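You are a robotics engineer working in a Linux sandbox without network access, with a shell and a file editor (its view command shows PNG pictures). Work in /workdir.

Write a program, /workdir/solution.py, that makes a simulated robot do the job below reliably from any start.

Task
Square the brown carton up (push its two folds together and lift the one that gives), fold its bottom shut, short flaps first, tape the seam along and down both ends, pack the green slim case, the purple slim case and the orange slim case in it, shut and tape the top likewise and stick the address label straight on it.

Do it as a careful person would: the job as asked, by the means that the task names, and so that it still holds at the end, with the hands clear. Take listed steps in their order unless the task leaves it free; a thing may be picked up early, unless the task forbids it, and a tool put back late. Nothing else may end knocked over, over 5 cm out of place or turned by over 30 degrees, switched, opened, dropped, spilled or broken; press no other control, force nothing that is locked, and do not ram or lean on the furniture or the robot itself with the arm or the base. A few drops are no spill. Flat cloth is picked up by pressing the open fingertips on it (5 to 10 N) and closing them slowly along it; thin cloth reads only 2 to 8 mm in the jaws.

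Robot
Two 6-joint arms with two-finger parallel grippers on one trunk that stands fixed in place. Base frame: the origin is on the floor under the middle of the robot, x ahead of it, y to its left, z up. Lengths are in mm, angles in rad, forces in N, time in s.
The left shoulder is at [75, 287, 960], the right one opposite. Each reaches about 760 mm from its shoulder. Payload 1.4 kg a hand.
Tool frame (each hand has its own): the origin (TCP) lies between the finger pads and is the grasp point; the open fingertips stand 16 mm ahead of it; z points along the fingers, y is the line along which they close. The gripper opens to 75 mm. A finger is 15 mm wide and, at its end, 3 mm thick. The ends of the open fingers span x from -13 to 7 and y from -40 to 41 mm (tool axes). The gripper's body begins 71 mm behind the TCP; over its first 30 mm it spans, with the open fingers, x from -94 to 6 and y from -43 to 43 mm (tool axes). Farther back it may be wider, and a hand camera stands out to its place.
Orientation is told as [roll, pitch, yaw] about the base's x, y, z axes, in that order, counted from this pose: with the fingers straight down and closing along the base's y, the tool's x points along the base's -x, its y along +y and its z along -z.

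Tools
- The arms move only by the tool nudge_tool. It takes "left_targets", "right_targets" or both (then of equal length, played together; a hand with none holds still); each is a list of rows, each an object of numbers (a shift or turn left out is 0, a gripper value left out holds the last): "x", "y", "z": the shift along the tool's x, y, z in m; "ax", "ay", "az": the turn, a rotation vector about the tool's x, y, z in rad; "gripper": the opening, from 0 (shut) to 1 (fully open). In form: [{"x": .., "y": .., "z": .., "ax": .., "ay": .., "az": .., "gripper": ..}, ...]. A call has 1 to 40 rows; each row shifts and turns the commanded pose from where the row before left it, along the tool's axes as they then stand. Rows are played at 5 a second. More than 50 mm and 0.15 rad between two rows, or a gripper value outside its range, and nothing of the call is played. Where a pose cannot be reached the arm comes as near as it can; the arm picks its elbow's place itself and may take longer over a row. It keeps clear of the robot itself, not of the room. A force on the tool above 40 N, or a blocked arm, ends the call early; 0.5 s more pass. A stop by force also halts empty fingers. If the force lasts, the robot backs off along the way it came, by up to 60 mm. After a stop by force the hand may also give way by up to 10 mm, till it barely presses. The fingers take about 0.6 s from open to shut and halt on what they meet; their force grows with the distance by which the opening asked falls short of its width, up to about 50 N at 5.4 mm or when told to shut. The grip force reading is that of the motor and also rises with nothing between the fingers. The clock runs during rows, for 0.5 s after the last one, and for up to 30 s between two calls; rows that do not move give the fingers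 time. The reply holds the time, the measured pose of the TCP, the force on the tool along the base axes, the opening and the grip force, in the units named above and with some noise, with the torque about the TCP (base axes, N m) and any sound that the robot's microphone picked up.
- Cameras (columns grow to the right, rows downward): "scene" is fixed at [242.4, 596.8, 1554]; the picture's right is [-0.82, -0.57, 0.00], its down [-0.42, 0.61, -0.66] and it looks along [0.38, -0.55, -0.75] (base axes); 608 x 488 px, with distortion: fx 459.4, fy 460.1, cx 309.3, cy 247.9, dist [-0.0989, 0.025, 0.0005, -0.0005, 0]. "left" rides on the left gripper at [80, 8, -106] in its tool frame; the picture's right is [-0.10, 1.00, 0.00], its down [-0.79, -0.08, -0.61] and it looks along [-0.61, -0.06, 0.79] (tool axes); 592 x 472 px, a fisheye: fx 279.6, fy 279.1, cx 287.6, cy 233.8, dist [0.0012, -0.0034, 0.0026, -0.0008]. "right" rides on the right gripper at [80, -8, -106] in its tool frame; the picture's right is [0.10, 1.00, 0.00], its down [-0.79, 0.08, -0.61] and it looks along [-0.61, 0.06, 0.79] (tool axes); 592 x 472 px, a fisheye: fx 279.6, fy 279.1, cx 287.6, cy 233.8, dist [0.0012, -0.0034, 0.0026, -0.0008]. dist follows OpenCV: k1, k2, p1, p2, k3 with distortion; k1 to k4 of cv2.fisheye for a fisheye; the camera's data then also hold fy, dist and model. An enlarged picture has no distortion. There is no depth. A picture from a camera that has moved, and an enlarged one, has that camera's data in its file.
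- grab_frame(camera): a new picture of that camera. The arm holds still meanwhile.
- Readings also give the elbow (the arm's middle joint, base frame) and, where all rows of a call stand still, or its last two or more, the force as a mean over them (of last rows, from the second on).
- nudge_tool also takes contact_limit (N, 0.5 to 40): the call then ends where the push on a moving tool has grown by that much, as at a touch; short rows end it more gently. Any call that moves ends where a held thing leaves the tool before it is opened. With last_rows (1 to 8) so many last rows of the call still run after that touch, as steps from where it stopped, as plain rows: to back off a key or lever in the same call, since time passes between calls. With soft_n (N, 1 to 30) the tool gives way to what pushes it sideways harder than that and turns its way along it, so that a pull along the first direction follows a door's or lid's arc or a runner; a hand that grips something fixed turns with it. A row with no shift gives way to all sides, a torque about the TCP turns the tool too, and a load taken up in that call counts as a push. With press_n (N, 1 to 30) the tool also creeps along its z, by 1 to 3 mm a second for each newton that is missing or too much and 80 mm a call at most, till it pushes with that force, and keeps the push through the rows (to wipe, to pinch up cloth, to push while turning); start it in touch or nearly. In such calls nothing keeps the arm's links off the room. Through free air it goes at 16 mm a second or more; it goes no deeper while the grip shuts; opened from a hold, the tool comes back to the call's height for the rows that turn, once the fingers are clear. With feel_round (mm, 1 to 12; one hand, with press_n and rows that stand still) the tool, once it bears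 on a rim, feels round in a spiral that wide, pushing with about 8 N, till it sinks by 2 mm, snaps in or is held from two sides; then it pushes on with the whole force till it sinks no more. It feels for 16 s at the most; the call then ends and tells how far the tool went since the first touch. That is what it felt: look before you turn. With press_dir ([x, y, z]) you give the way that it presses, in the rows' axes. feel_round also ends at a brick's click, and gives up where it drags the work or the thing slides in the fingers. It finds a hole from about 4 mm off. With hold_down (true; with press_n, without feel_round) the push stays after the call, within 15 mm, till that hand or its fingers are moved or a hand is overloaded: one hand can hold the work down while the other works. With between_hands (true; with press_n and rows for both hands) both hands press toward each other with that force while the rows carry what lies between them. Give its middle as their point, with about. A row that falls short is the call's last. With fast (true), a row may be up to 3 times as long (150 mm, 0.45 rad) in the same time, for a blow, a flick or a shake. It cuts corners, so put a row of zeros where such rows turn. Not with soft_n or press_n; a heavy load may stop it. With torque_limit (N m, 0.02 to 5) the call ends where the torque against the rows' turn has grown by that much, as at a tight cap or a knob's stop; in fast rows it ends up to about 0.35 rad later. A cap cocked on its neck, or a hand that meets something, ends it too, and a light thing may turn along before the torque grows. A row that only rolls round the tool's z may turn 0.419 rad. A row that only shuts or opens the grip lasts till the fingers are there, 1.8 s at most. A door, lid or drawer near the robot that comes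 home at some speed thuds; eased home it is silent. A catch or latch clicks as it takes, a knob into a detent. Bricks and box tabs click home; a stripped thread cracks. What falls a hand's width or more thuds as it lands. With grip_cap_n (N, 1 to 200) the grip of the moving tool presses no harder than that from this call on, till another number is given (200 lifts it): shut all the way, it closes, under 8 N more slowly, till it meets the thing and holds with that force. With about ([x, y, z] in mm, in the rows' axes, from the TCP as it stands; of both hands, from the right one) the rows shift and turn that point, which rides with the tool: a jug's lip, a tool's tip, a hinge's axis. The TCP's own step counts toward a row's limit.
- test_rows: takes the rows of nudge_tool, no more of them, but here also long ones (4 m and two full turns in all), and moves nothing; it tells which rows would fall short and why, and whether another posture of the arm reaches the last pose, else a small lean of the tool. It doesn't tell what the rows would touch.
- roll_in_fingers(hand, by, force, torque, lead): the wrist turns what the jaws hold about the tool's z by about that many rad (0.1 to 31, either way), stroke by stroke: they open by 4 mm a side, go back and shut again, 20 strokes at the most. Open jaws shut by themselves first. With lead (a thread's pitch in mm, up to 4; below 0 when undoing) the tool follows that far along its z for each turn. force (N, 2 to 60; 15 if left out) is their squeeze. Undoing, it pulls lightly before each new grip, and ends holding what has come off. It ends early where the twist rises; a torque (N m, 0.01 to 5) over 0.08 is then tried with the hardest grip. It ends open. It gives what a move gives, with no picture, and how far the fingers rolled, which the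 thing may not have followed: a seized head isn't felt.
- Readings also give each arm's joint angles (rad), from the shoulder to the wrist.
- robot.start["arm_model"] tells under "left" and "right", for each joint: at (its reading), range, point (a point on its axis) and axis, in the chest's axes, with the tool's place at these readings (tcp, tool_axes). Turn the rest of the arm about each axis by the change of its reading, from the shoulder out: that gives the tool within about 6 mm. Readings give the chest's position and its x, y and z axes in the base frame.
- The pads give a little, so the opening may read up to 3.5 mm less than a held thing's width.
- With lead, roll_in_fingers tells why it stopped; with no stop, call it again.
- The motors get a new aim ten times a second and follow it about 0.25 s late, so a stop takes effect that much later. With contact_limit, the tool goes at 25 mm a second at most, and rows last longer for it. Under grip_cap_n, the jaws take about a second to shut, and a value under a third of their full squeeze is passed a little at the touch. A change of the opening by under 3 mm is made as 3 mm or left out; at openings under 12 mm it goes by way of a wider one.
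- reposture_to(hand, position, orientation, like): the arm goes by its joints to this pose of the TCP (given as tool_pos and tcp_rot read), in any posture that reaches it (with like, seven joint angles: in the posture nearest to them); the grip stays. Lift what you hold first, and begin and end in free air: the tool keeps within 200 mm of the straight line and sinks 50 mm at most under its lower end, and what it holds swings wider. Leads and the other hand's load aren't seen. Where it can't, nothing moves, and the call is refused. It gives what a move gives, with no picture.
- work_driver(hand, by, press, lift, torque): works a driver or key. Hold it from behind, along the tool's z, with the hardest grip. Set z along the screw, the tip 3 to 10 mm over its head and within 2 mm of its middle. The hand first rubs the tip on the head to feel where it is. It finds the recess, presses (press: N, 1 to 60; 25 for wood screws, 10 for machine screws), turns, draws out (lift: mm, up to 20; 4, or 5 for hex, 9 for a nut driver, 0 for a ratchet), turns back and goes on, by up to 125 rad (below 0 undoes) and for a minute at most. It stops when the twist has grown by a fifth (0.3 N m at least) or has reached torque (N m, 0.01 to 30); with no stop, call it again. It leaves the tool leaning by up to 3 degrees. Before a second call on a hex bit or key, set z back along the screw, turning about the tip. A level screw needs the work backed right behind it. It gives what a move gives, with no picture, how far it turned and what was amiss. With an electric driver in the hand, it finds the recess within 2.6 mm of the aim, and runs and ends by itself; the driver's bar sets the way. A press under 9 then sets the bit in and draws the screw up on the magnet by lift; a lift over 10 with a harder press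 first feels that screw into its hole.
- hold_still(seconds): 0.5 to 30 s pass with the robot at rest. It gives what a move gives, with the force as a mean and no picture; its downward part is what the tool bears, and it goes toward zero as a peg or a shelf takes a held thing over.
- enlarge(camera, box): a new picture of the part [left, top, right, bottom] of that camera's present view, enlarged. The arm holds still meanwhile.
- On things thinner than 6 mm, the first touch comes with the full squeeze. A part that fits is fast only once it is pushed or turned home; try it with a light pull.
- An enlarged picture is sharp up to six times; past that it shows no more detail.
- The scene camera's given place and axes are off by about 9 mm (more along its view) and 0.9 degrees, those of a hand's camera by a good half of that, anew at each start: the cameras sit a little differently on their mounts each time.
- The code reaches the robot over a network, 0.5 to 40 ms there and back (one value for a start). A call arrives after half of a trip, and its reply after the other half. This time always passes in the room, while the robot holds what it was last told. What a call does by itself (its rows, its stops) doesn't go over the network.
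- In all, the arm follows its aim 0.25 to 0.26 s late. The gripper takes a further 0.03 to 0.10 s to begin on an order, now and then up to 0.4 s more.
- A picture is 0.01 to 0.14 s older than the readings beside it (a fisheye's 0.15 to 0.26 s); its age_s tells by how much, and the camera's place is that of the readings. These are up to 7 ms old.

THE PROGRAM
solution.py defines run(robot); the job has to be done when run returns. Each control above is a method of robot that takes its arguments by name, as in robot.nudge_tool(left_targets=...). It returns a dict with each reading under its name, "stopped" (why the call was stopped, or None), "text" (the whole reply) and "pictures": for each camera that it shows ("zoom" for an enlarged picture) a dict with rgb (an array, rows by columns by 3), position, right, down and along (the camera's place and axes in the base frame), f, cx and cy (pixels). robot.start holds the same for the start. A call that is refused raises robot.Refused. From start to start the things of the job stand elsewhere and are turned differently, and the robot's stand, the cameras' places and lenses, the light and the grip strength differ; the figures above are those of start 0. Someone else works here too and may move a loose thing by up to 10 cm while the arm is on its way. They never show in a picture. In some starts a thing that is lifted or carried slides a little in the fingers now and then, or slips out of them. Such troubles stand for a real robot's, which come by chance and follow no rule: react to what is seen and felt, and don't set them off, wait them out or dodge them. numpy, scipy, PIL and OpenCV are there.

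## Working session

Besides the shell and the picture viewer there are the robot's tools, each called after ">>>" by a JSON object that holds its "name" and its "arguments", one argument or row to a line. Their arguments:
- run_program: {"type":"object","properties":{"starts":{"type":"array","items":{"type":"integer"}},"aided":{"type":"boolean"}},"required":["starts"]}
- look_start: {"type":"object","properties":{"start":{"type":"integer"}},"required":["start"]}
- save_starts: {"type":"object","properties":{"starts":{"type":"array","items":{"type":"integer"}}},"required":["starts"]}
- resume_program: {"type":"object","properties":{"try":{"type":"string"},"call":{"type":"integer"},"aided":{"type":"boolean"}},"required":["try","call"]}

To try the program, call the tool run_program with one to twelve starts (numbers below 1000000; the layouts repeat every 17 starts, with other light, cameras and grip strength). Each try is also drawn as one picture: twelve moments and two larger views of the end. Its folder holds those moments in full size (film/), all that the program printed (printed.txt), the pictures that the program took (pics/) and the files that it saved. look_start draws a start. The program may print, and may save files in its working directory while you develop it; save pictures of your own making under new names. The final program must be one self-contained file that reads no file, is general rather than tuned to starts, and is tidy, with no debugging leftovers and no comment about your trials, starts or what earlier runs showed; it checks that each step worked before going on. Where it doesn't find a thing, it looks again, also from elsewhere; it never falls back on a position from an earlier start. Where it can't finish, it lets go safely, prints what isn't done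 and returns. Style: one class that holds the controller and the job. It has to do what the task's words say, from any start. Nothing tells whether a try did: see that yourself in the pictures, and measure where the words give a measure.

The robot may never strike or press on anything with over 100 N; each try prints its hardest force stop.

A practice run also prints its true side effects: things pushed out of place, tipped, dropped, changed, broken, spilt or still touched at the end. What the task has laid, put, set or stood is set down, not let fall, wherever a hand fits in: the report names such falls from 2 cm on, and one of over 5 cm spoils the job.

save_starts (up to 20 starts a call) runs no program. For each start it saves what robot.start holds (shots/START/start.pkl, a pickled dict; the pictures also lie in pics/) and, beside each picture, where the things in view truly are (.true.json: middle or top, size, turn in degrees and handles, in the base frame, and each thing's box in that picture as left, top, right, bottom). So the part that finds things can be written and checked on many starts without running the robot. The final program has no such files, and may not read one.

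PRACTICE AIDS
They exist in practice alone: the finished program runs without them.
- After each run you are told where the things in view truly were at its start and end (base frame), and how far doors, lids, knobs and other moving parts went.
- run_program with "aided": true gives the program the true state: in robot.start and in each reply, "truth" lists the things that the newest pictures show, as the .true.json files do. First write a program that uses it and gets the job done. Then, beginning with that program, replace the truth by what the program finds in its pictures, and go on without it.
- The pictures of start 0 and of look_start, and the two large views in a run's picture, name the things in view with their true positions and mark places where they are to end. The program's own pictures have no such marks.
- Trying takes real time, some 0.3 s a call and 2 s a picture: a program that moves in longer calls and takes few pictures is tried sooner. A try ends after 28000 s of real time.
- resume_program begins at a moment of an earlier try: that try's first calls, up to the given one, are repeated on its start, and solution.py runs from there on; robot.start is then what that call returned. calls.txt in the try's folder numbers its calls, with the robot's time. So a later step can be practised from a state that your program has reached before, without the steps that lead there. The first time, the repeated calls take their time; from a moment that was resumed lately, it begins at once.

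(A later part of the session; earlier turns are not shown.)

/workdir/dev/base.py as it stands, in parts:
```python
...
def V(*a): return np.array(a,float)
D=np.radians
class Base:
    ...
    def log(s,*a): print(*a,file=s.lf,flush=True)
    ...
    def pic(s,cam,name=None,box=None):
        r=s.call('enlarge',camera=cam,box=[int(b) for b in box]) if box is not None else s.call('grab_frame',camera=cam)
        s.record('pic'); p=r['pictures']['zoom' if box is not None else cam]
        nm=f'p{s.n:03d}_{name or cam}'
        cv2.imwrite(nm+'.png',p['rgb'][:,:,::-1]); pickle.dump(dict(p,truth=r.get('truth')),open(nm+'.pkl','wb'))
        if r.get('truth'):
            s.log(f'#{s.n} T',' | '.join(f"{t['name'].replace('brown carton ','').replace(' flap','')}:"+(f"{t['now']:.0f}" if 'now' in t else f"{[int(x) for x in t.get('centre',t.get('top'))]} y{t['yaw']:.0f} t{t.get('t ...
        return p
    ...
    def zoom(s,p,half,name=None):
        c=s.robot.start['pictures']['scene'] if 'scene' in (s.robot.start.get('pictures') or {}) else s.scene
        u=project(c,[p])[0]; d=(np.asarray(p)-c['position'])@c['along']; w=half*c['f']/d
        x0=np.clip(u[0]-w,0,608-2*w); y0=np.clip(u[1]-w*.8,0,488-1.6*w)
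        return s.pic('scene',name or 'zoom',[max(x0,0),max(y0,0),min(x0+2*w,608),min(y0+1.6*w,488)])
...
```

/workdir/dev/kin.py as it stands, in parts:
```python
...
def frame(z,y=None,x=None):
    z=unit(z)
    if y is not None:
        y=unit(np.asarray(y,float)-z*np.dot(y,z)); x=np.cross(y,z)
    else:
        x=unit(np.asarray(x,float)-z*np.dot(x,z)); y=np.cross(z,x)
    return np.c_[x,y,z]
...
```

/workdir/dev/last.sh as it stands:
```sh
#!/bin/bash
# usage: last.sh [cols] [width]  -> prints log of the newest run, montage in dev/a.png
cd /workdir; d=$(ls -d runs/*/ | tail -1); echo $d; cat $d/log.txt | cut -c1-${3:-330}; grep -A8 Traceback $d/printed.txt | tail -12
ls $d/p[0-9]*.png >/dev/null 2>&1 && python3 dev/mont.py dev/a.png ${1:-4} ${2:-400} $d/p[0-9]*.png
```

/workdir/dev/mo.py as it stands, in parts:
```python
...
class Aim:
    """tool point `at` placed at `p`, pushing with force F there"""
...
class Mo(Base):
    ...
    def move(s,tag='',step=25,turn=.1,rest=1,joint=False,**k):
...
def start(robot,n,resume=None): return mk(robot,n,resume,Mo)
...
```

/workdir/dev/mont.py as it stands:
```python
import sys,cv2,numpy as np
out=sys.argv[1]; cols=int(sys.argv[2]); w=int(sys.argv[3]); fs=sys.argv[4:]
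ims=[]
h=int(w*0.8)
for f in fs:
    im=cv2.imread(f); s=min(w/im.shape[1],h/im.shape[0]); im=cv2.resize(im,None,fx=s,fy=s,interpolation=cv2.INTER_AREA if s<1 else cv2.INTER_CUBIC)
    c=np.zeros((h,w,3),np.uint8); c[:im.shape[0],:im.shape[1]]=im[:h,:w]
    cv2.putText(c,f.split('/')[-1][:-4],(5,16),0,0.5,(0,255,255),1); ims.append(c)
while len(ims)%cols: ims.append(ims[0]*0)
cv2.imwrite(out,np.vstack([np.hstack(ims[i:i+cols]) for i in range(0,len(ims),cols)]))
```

```bash
cd /workdir; dev/last.sh 5 320 | grep -v -E " l p"
```

```text
runs/026_start4/
#1 t=4.1 r p[436. -59.5 801.9] e[1. 0.5 1.9] r[ 0.1 -0.7 0.5] F[-7 -2 1] g50.0
#2 t=6.3 r p[433.3 -57.8 741.2] e[-1.7 -7.8 0.2] r[-1.4 0.2 -0.4] F[ 1 -3 8] g50.0
#3 t=8.2 r p[431. -60. 743.] e[-2.3 -2.2 -5.7] r[-0.5 0.6 0.3] F[ 6 2 -2] g50.0
#4 t=9.2 settle r p[432.3 -58.3 749.2] e[-1. -0.5 0.5] r[0. 0. 0.] F[ 6 3 -3] g50.0
#5 t=10.1 settle r p[431.3 -57.7 748.9] e[-2.  0.1 0.2] r[ 0.3 0.3 -0. ] F[-2 1 0] g50.0
#6 t=11.1 settle r p[431.6 -58.1 748.7] e[-1.7 -0.3 -0. ] r[ 0.2 0.3 -0. ] F[-4 0 0] g50.0
#8 T brown carton:[435, 226, 742] y-90 t0 | left wall:2
#9 t=15.3 squeeze r p[433.3 -51.4 752.4] e[-0.  6.4 3.7] r[ 0.9 -0.1 0.1] F[ -6 -16 -1] g51.1
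#10 t=18.4 arc r p[434.2 -40.3 811.3] e[ 1. -4.9 -7. ] r[-1.3 0.1 -0.5] F[ 2 -8 -1] g50.7
#11 T brown carton:[435, 220, 742] y-89 t0 | left wall:23
#12 t=22.9 arc r p[435.3 60.6 907.8] e[ 2.  7.5 20.9] r[ 3.3 -1.  0.5] F[-6 -7 4] g50.0
#13 T brown carton:[436, 219, 743] y-89 t0 | left wall:73
#14 t=25.3 arc r p[434. 124.7 915.7] e[ 0.7 17.9 34.7] r[ 5.7 -1.7 1.3] F[-6 -7 5] g49.6
#15 T brown carton:[436, 218, 743] y-89 t1 | left wall:95
#16 t=26.5 press r p[434.1 125.9 914. ] e[ 0.8 12. 32.7] r[ 5.1 -0.8 0.8] F[-6 -6 9] g49.6
#17 T brown carton:[437, 218, 743] y-89 t1 | left wall:96
#19 T brown carton:[437, 218, 742] y-89 t0 | left wall:96
   !! margin right -0.97 [0.87, 1.36, 0.24, 1.28, 1.35, 0.9]
#20 t=33.4 over r p[385.4 194.8 888.2] e[-47.9 -50.5 31.2] r[ 9.2 -2.5 -0.7] F[ 1 -2 14] g49.6
#21 T brown carton:[412, 164, 742] y-89 t0 | left wall:135
   !! margin right -0.87 [0.85, 1.35, 0.24, 1.26, 1.33, 0.89]
#22 t=37.8 back r p[429.3 92.6 929.6] e[-4.  8.8 13.8] r[ 3.2 -0.1 1.7] F[5 5 2] g49.6
#23 T brown carton:[413, 115, 742] y-87 t0 | left wall:124
#24 t=39.2 off r p[435.  31.8 959.2] e[ 1.8 -1.9 -6.6] r[0.1 0.5 0.3] F[ 1 0 -2] g50.0
#25 t=42.7 wait r p[433.8 31.2 959.5] e[ 0.5 -2.6 -6.3] r[-0.1 0.7 0.4] F[ 1 1 -2] g50.0
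#26 T brown carton:[413, 115, 742] y-87 t0 | left wall:98
```

View /workdir/dev/a.png

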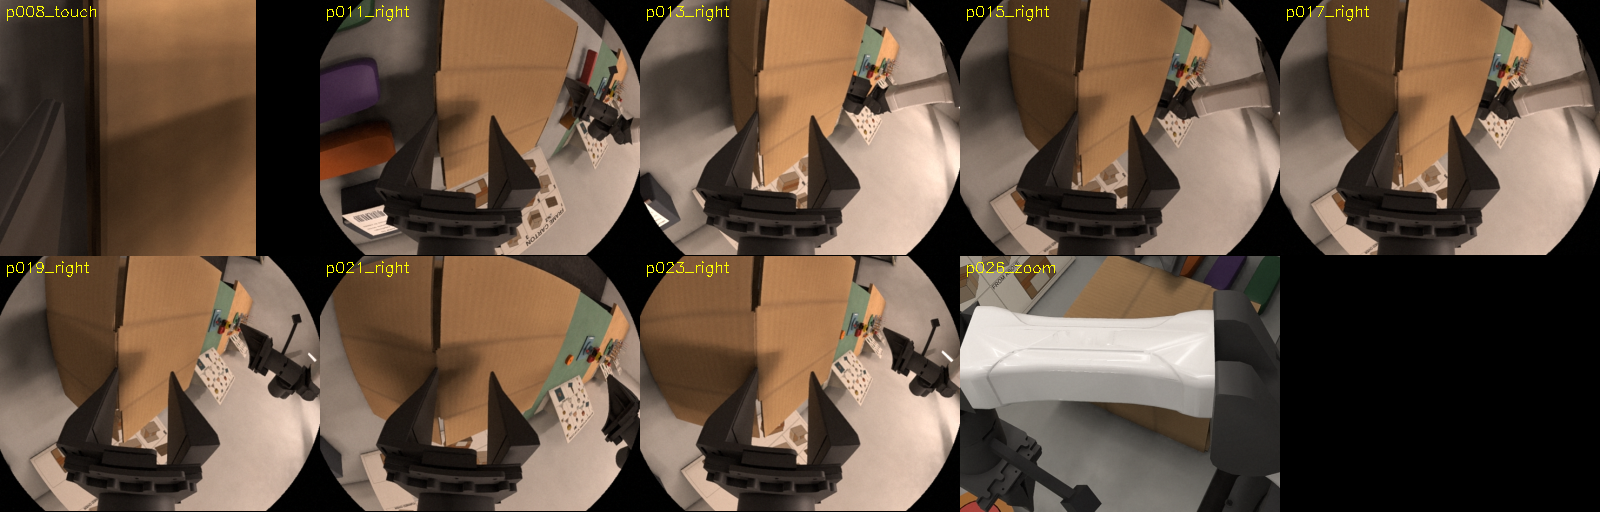

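```bash
cd /workdir
cat >> dev/mo.py <<'E'
def pinchR(h,e,gam,eps):
    """e: unit axis from right to left; tool leans gam toward d(eps)"""
    fw=np.cross(e,UP); d=fw*np.cos(eps)-UP*np.sin(eps); n=-SG[h]*e
    return frame(n*np.cos(gam)+d*np.sin(gam),x=d*np.cos(gam)-n*np.sin(gam))
END=V(-3,0,16)
E
cat > solution.py <<'E'
import sys; sys.path.insert(0,'/workdir/dev')
from mo import *
def run(robot):
    b=start(robot,4,('026_start4',26)); b.keep=lambda n:'left wall' in n or n=='brown carton'
    c=V(412,127.5,828); e=Rz(D(3))@V(0,1,0); g=D(30)
    def both(c,e,eps,gap,F,grip=None): return {h:Aim(c+SG[h]*e*(111+gap),pinchR(h,e,g,D(eps)),END,-SG[h]*e*F,grip) for h in H}
    def seq(*L): return {h:[l[h] for l in L] for h in H}
    a=both(c+V(0,0,120),e,0,50,0,60)
    for h in H: b.log(h,[np.round(np.r_[ik(h,x[h].tcp,x[h].R)[0],ik(h,x[h].tcp,x[h].R)[1]],2).tolist() for x in (both(c,e,0,0,0),both(V(430,80,877),V(0,1,0),90,0,0))])
    b.move(**a,joint=True)
    b.move(**seq(both(c+V(0,0,10),e,0,25,0),both(c+V(0,0,10),e,0,3,0))); b.pic('left'); b.pic('right')
    b.move('pinch',**both(c+V(0,0,10),e,0,0,8)); b.pic('right')
    c2=V(430,80,920); e2=V(0,1,0)
    b.move('lift',**both(c2,e2,20,0,8),step=12); b.pic('right')
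    b.move('turn',**both(c2,e2,90,0,8),turn=.07); b.pic('right')
    b.move('down',**both(c2+V(10,0,-47),e2,90,0,8),step=10); b.pic('right')
    b.move('let',**seq(both(c2+V(10,0,-47),e2,90,0,0),both(c2+V(10,0,-47),e2,90,40,0))); b.zoom(V(435,100,870),260)
E
```

```text
(no output)
```

>>> {"name": "resume_program", "arguments": {
  "try": "026_start4",
  "call": 26,
  "aided": true
}}

```text
start 4: the program ran to its end; ended at 59 s after 14 calls; force stops 1, the hardest at 43 N; side effects: parcel right bottom is still touched; picture: runs/027_start4/film.png
truly, at the start (base frame, mm): brown carton middle [435.0, 235.0, 742.0], turned -90.0 degrees; green slim case middle [317.0, -175.0, 759.0], turned -90.0 degrees; brown carton inside top [390.0, 235.0, 828.0], turned -90.0 degrees; purple slim case middle [401.0, -175.0, 759.0], turned -90.0 degrees; orange slim case middle [485.0, -175.0, 759.0], turned -90.0 degrees; address label middle [605.0, -180.0, 815.0], turned -90.0 degrees; brown carton right bottom flap middle [345.0, 40.0, 745.0], turned to -0.0 degrees (shut 90.0, open 0.0); brown carton back bottom flap middle [341.0, 65.0, 752.0], turned to 0.0 degrees (shut 90.0, open 0.0); brown carton back wall middle [435.0, 65.0, 752.0], turned to 178.0 degrees (shut 90.0, open 0.0); brown carton front bottom flap middle [341.0, 235.0, 742.0], turned to 0.0 degrees (shut 90.0, open 0.0); brown carton left bottom flap middle [345.0, 260.0, 749.0], turned to 0.0 degrees (shut 90.0, open 0.0); brown carton back top flap middle [529.0, 65.0, 752.0], turned to 0.0 degrees (shut 90.0, open 0.0); brown carton left wall middle [435.0, 260.0, 749.0], turned to 2.0 degrees (shut 90.0, open 0.0); label feeder middle [631.0, -180.0, 777.0], turned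 -90.0 degrees; brown carton front top flap middle [529.0, 235.0, 742.0], turned to 0.0 degrees (shut 90.0, open 0.0); brown carton left top flap middle [525.0, 260.0, 749.0], turned to 0.0 degrees (shut 90.0, open 0.0)
truly, at the end (base frame, mm): brown carton middle [541.0, 14.0, 742.0], turned -79.0 degrees; green slim case middle [317.0, -175.0, 759.0], turned -90.0 degrees; purple slim case middle [408.0, -225.0, 759.0], turned -93.0 degrees; orange slim case middle [493.0, -206.0, 759.0], turned -93.0 degrees; address label middle [605.0, -180.0, 815.0], turned -90.0 degrees; brown carton right bottom flap middle [467.0, -78.0, 821.0], turned to 1.6 degrees (shut 90.0, open 0.0); brown carton right wall middle [556.0, -61.0, 822.0], turned to 114.1 degrees (shut 90.0, open 0.0); brown carton back bottom flap middle [435.0, 64.0, 901.0], turned to 0.1 degrees (shut 90.0, open 0.0); brown carton right top flap middle [644.0, -44.0, 822.0], turned to -0.1 degrees (shut 90.0, open 0.0); brown carton front bottom flap middle [449.0, -4.0, 742.0], turned to 0.2 degrees (shut 90.0, open 0.0); brown carton back wall middle [527.0, 82.0, 901.0], turned to 65.9 degrees (shut 90.0, open 0.0); brown carton left bottom flap middle [424.0, 140.0, 821.0], turned to -0.0 degrees (shut 90.0, open 0.0); brown carton left wall middle [512.0, 158.0, 821.0], turned to 114.1 degrees (shut 90.0, open 0.0); red tape gun middle [467.0, 511.0, 769.0], turned -7.0 degrees; label feeder middle [631.0, -180.0, 777.0], turned -90.0 degrees; brown carton back top flap middle [619.0, 101.0, 901.0], turned to 0.1 degrees (shut 90.0, open 0.0)
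truly, parts that move: brown carton right bottom flap turns from 90 (shut) to 0 (open) degrees: -0 at the start, -0 to 2.1 on the way, 1.6 at the end; brown carton back bottom flap turns from 90 (shut) to 0 (open) degrees: 0 at the start, 0 to 0.1 on the way, 0.1 at the end; brown carton back wall turns from 90 (shut) to 0 (open) degrees: 178 at the start, 45 to 178 on the way, 65.9 at the end; brown carton front bottom flap turns from 90 (shut) to 0 (open) degrees: 0 at the start, 0 to 1.1 on the way, 0.2 at the end; brown carton left bottom flap turns from 90 (shut) to 0 (open) degrees: 0 at the start, 0 to 0 on the way, -0 at the end; brown carton back top flap turns from 90 (shut) to 0 (open) degrees: 0 at the start, 0 to 0.1 on the way, 0.1 at the end; brown carton left wall turns from 90 (shut) to 0 (open) degrees: 2 at the start, 2 to 135 on the way, 114.1 at the end; brown carton front top flap turns from 90 (shut) to 0 (open) degrees: 0 at the start, 0 to 0.9 on the way, 0.9 at the end
```

```bash
cd /workdir; dev/last.sh 4 400
```

```text
runs/027_start4/
left [[-0.31, 1.22, 2.65, -2.3, 0.26, -1.57, -0.76], [-0.08, 0.53, 1.73, 1.01, 0.53, -1.72, 0.34]]
right [[0.63, 1.11, 2.42, -1.95, 1.1, -1.57, -0.42], [0.34, 0.47, 1.88, 0.27, 0.62, -0.95, 0.58]]
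   !! margin left -0.14 [-0.52, 0.45, 2.8, -1.68, 0.06, -1.57]
#27 t=50.0 l p[401.7 284. 924. ] e[ -1.9 -4.2 -24. ] r[-5.7 10.4 -0.2] F[-1 3 3] g59.6
#27 t=50.0 r p[420.4 -35.1 929. ] e[ -0.1 -1.9 -19. ] r[-2.2 4.2 -0.4] F[ 2 2 -4] g59.9
   !! margin left -0.74 [-0.33, 1.17, 2.68, -2.27, 0.25, -1.57]
#28 t=52.1 l p[381.5 259.2 795.2] e[-24.5 17.8 -42.8] r[-14.  28.1 -2.5] F[-1 2 1] g59.6
#28 t=52.1 r p[447.6  7. 896.3] e[29.6 -6.7 58.3] r[-4.3 -3.  2.4] F[2 2 0] g59.6
     >> left hand out of reach, approached as far as the arm can: row 7 (row 7: the arm would meet the robot's body; short by 31.0 mm and 0.087 rad)
     >> stopped in row 7 (right hand): the force on the tool passed its limit at 43 N (the readings are from after the stop); the commanded pose is now the measured one
#29 T brown carton:[535, 14, 742] y-80 t0 | left wall:135
#30 T brown carton:[535, 14, 742] y-80 t0 | left wall:135
   !! margin left -0.74 [-0.31, 1.17, 2.68, -2.28, 0.26, -1.57]
#31 t=53.0 pinch l p[380.8 259.4 792.6] e[-25.4 21. -45.4] r[-13.8 27.5 -2.7] F[-2 3 12] g58.8
#31 t=53.0 pinch r p[446.5  6.6 895.2] e[ 28.7 -10.1 57.2] r[-4.4 -2.8 2.4] F[ 1 2 -1] g56.6
     >> left hand out of reach, approached as far as the arm can: row 1 (row 1: the arm would meet the robot's body; short by 19.0 mm and 0.105 rad)
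     >> right hand out of reach, approached as far as the arm can: row 1 (row 1: joint 4 at its end (1 is at the shoulder); short by 26.0 mm and 0.07 rad)
#32 T brown carton:[534, 13, 742] y-80 t0 | left wall:135
   !! margin left -0.6 [-0.29, 1.06, 2.73, -2.14, 0.28, -1.61]
#33 t=54.0 lift l p[370.4 252.9 812.7] e[ -59.6  61.9 -107.3] r[-12.6  7.7  2.1] F[ 0 1 -4] g59.6
#33 t=54.0 lift r p[446.4  6.5 895.1] e[ 16.4 37.5 -24.9] r[ -3.5 -22.7  6.1] F[ 2 2 -1] g56.6
     >> right hand out of reach, approached as far as the arm can: row 1 (row 1: joint 4 at its end (1 is at the shoulder); short by 33.0 mm and 0.035 rad)
     >> the left forearm leant on something, up to 6 N
#34 T brown carton:[534, 13, 742] y-80 t0 | left wall:135
#35 t=55.3 turn l p[377.7 255.8 828.9] e[-52.3 64.8 -91.1] r[ -8.3 -60.6  8.3] F[ 0 0 -2] g59.6
#35 t=55.3 turn r p[445.  6. 894.8] e[ 15.  37. -25.2] r[ 1.2 -82.  7. ] F[ 2 1 -3] g56.6
     >> left hand out of reach, approached as far as the arm can: row 3 (row 3: joint 6 at its end (1 is at the shoulder); short by 2.0 mm and 0.07 rad)
#36 T brown carton:[533, 13, 742] y-80 t0 | left wall:135
#37 t=57.1 down l p[427.6 258.1 812.5] e[-12.4 67.1 -60.5] r[ -7.9 -60.8  7.3] F[-2 1 2] g59.6
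#37 t=57.1 down r p[494.7  4.3 902.3] e[54.7 35.3 29.3] r[ 0.7 -82.5  6.8] F[-3 0 3] g56.6
#38 T brown carton:[540, 14, 742] y-78 t0 | left wall:131
#39 t=58.6 let l p[433.7 314.3 797.5] e[ -6.3 83.3 -75.5] r[ -2.8 -60.8 12.1] F[ 0 -2 -2] g59.6
#39 t=58.6 let r p[501.6 -64.6 880. ] e[61.6 6.4 7. ] r[ -2.5 -77.7  0.5] F[ 3 1 -4] g56.6
     >> left hand out of reach, approached as far as the arm can: row 4 (row 4: joint 6 at its end (1 is at the shoulder); short by 12.0 mm and 0.017 rad)
#40 T brown carton:[541, 14, 742] y-79 t0 | left wall:114
```

View /workdir/dev/a.png

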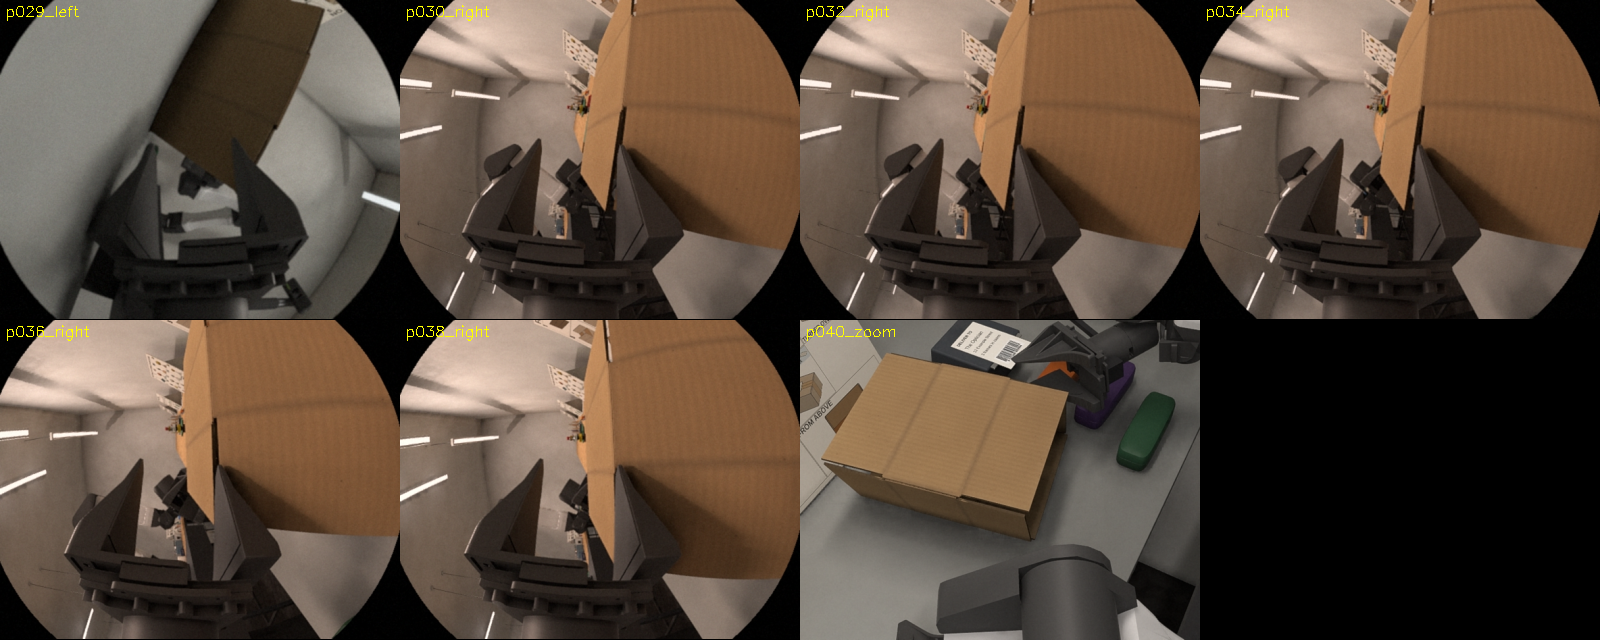

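```bash
cd /workdir; cat dev/mo.py
```

```text
"""motion layer: aims are wanted poses + force; friction and load are fed forward"""
from base import *
LEAD={'left':np.array([[8.3,22.5,12,18,19,16],[-3.8,-21,-25.5,-15.5,-15,-14]])/1000,
      'right':np.array([[5.2,18.5,13.5,16.5,16,14],[-7.8,-22,-16.5,-19,-20.5,-17]])/1000}
Z3=np.zeros(3); UP=V(0,0,1)
class Aim:
    """tool point `at` placed at `p`, pushing with force F there"""
    def __init__(s,p,R,at=Z3,F=Z3,grip=None,T=None):
        s.R=R; s.at=np.asarray(at,float); s.p=np.asarray(p,float); s.F=np.asarray(F,float); s.grip=grip
    @property
    def tcp(s): return s.p-s.R@s.at
    def but(s,d=Z3,**k):
        return Aim(**{**dict(p=s.p+d,R=s.R,at=s.at,F=s.F,grip=None),**k})
class Mo(Base):
    def __init__(s,robot,resume=None):
        Base.__init__(s,robot,resume)
        s.aim={h:Aim(*s.pose(h)) for h in H}; s.lead={h:np.zeros(6) for h in H}; s.load={h:(0,Z3) for h in H}; s.mem={}
        if resume and 'aim' in s.hist[-1]:
            e=s.hist[-1]; s.aim={h:Aim(**e['aim'][h]) for h in H}; s.lead=dict(e['lead']); s.load=dict(e['load']); s.mem=dict(e.get('mem',{})); s.truth={**e.get('truth',{}),**s.truth}
        elif resume:
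            for h in H: s.lead[h]=np.clip(ik(h,*s.cmd[h])[0]-ik(h,*s.pose(h))[0],LEAD[h][1],LEAD[h][0])
    def record(s,tag=''):
        s.hist.append(dict(n=s.n,tag=tag,cmd=dict(s.cmd),aim={h:dict(vars(a)) for h,a in s.aim.items()},lead=dict(s.lead),load=dict(s.load),mem=dict(s.mem),truth=dict(s.truth),r={a:b for a,b in s.r.items() if a not in('pictures','arm_model','truth')}))
        pickle.dump(s.hist,open('hist.pkl','wb'))
    def point(s,h,at=None):
        p,R=s.pose(h); return p+R@(s.aim[h].at if at is None else at)
    def show(s,tag,hands):
        for h in hands:
            a=s.aim[h]; p,R=s.pose(h); c=p+R@a.at
            s.log(f"#{s.n} t={s.r['clock']} {tag} {h[0]} p{c} e{c-a.p} r{np.degrees(rv(R@a.R.T))} F{np.round(s.r[h+'_force']).astype(int)} g{s.r[h+'_grip_width']}".replace('  ',' '))
        for l in s.last['text'].split('\n'):
            if not l.startswith(('clock','stops so','left_','right_','chest','left joints','right joints')): s.log('     >>',l[:260])
    def command(s,h,a,q):
        W,com=s.load[h]; lift=W*UP
        wrench=np.r_[a.F+lift,(np.cross(a.R@a.at,a.F)+np.cross(a.R@com,lift))/1000]
        return fk(h,np.clip(q+s.lead[h]+jac(h,q).T@wrench/KP,LO+.002,HI-.002))
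    def between(s,h,a,b,t,joint):
        pa=a.tcp+a.R@b.at
        if joint:
            p,R=fk(h,(1-t)*ik(h,a.tcp,a.R)[0]+t*ik(h,b.tcp,b.R)[0]); p=p+R@b.at
        else: p,R=pa+t*(b.p-pa),a.R@Ro.from_rotvec(t*rv(a.R.T@b.R)).as_matrix()
        return Aim(p,R,b.at,a.F+t*(b.F-a.F),b.grip)
    def move(s,tag='',step=25,turn=.1,rest=1,joint=False,**k):
        W={h:k.pop(h) for h in H if h in k}; W={h:[v] if isinstance(v,Aim) else list(v) for h,v in W.items()}
        rows={h:[] for h in W}; worst=9; cur=dict(s.cmd); Q={h:ik(h,s.aim[h].tcp,s.aim[h].R)[0] for h in W}
        for i in range(max(map(len,W.values()))):
            A={h:s.aim[h] for h in W}; B={h:v[min(i,len(v)-1)] for h,v in W.items()}
            n=max(max(np.linalg.norm(B[h].p-A[h].tcp-A[h].R@B[h].at)/step,np.linalg.norm(rv(A[h].R.T@B[h].R))/turn,np.linalg.norm(B[h].F-A[h].F)/4,
                  np.abs(ik(h,B[h].tcp,B[h].R)[0]-Q[h]).max()/turn*joint,1) for h in W); n=int(np.ceil(n-1e-6))
            for j in range(1,n+1):
                nx={}
                for h in W:
                    a=s.between(h,A[h],B[h],j/n,joint); q,m=ik(h,a.tcp,a.R); dq=q-Q[h]; Q[h]=q
                    if m<worst: worst=m; wq=(h,q)
                    s.lead[h]=np.clip(s.lead[h]+dq*12,np.minimum(LEAD[h][1]*.9,s.lead[h]),np.maximum(LEAD[h][0]*.9,s.lead[h]))
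                    nx[h]=(*s.command(h,a,q),a.grip)
                m=max(len(s.seg(cur[h],nx[h],49,.148)) for h in W)
                for h in W: rows[h]+=s.seg(cur[h],nx[h],n=m); cur[h]=nx[h]
            for h in W: s.aim[h]=B[h]
        if worst<0.0: s.log('   !! margin',wq[0],round(worst,2),np.round(wq[1],2).tolist())
        r=s.play(tag,**{h:v+[v[-1]]*rest for h,v in rows.items()},**k)
        if r['stopped']:
            for h in H: s.aim[h]=Aim(s.point(h),s.pose(h)[1],s.aim[h].at); s.lead[h]=np.zeros(6); s.cmd[h]=s.pose(h)
        return r
    def settle(s,*hands,tol=1.2,n=4):
        for _ in range(n):
            todo={}
            for h in hands:
                a=s.aim[h]; p,R=s.pose(h); d=a.p-p-R@a.at
                if np.linalg.norm(d)<tol: continue
                e=ik(h,a.tcp,a.R)[0]-ik(h,p,R)[0]; L=s.lead[h]
                now=L+e
                s.lead[h]=np.where(np.abs(e)<.002,L,np.where(e*now>0,np.where(np.abs(now)>.006,L+e,np.where(e>0,*LEAD[h])*.7),np.where(e>0,*LEAD[h])*.7))
                s.lead[h]=np.clip(s.lead[h],LEAD[h][1]*2.2,LEAD[h][0]*2.2); todo[h]=a
            if not todo: break
            s.move('settle',**todo)
    def grip(s,h,w,rows=3,**k): return s.move('grip',rest=rows,**{h:s.aim[h].but(grip=w)},**k)
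    def by(s,h,d,tag='by',**k): return s.move(tag,**{h:s.aim[h].but(d)},**k)
    def T(s,name): return s.truth['brown carton'+(' '+name if name else '')]
def start(robot,n,resume=None): return mk(robot,n,resume,Mo)
def finger(side,w): return V(-3,side*(w/2+1),16)
def pinchR(h,e,gam,eps):
    """e: unit axis from right to left; tool leans gam toward d(eps)"""
    fw=np.cross(e,UP); d=fw*np.cos(eps)-UP*np.sin(eps); n=-SG[h]*e
    return frame(n*np.cos(gam)+d*np.sin(gam),x=d*np.cos(gam)-n*np.sin(gam))
END=V(-3,0,16)
```

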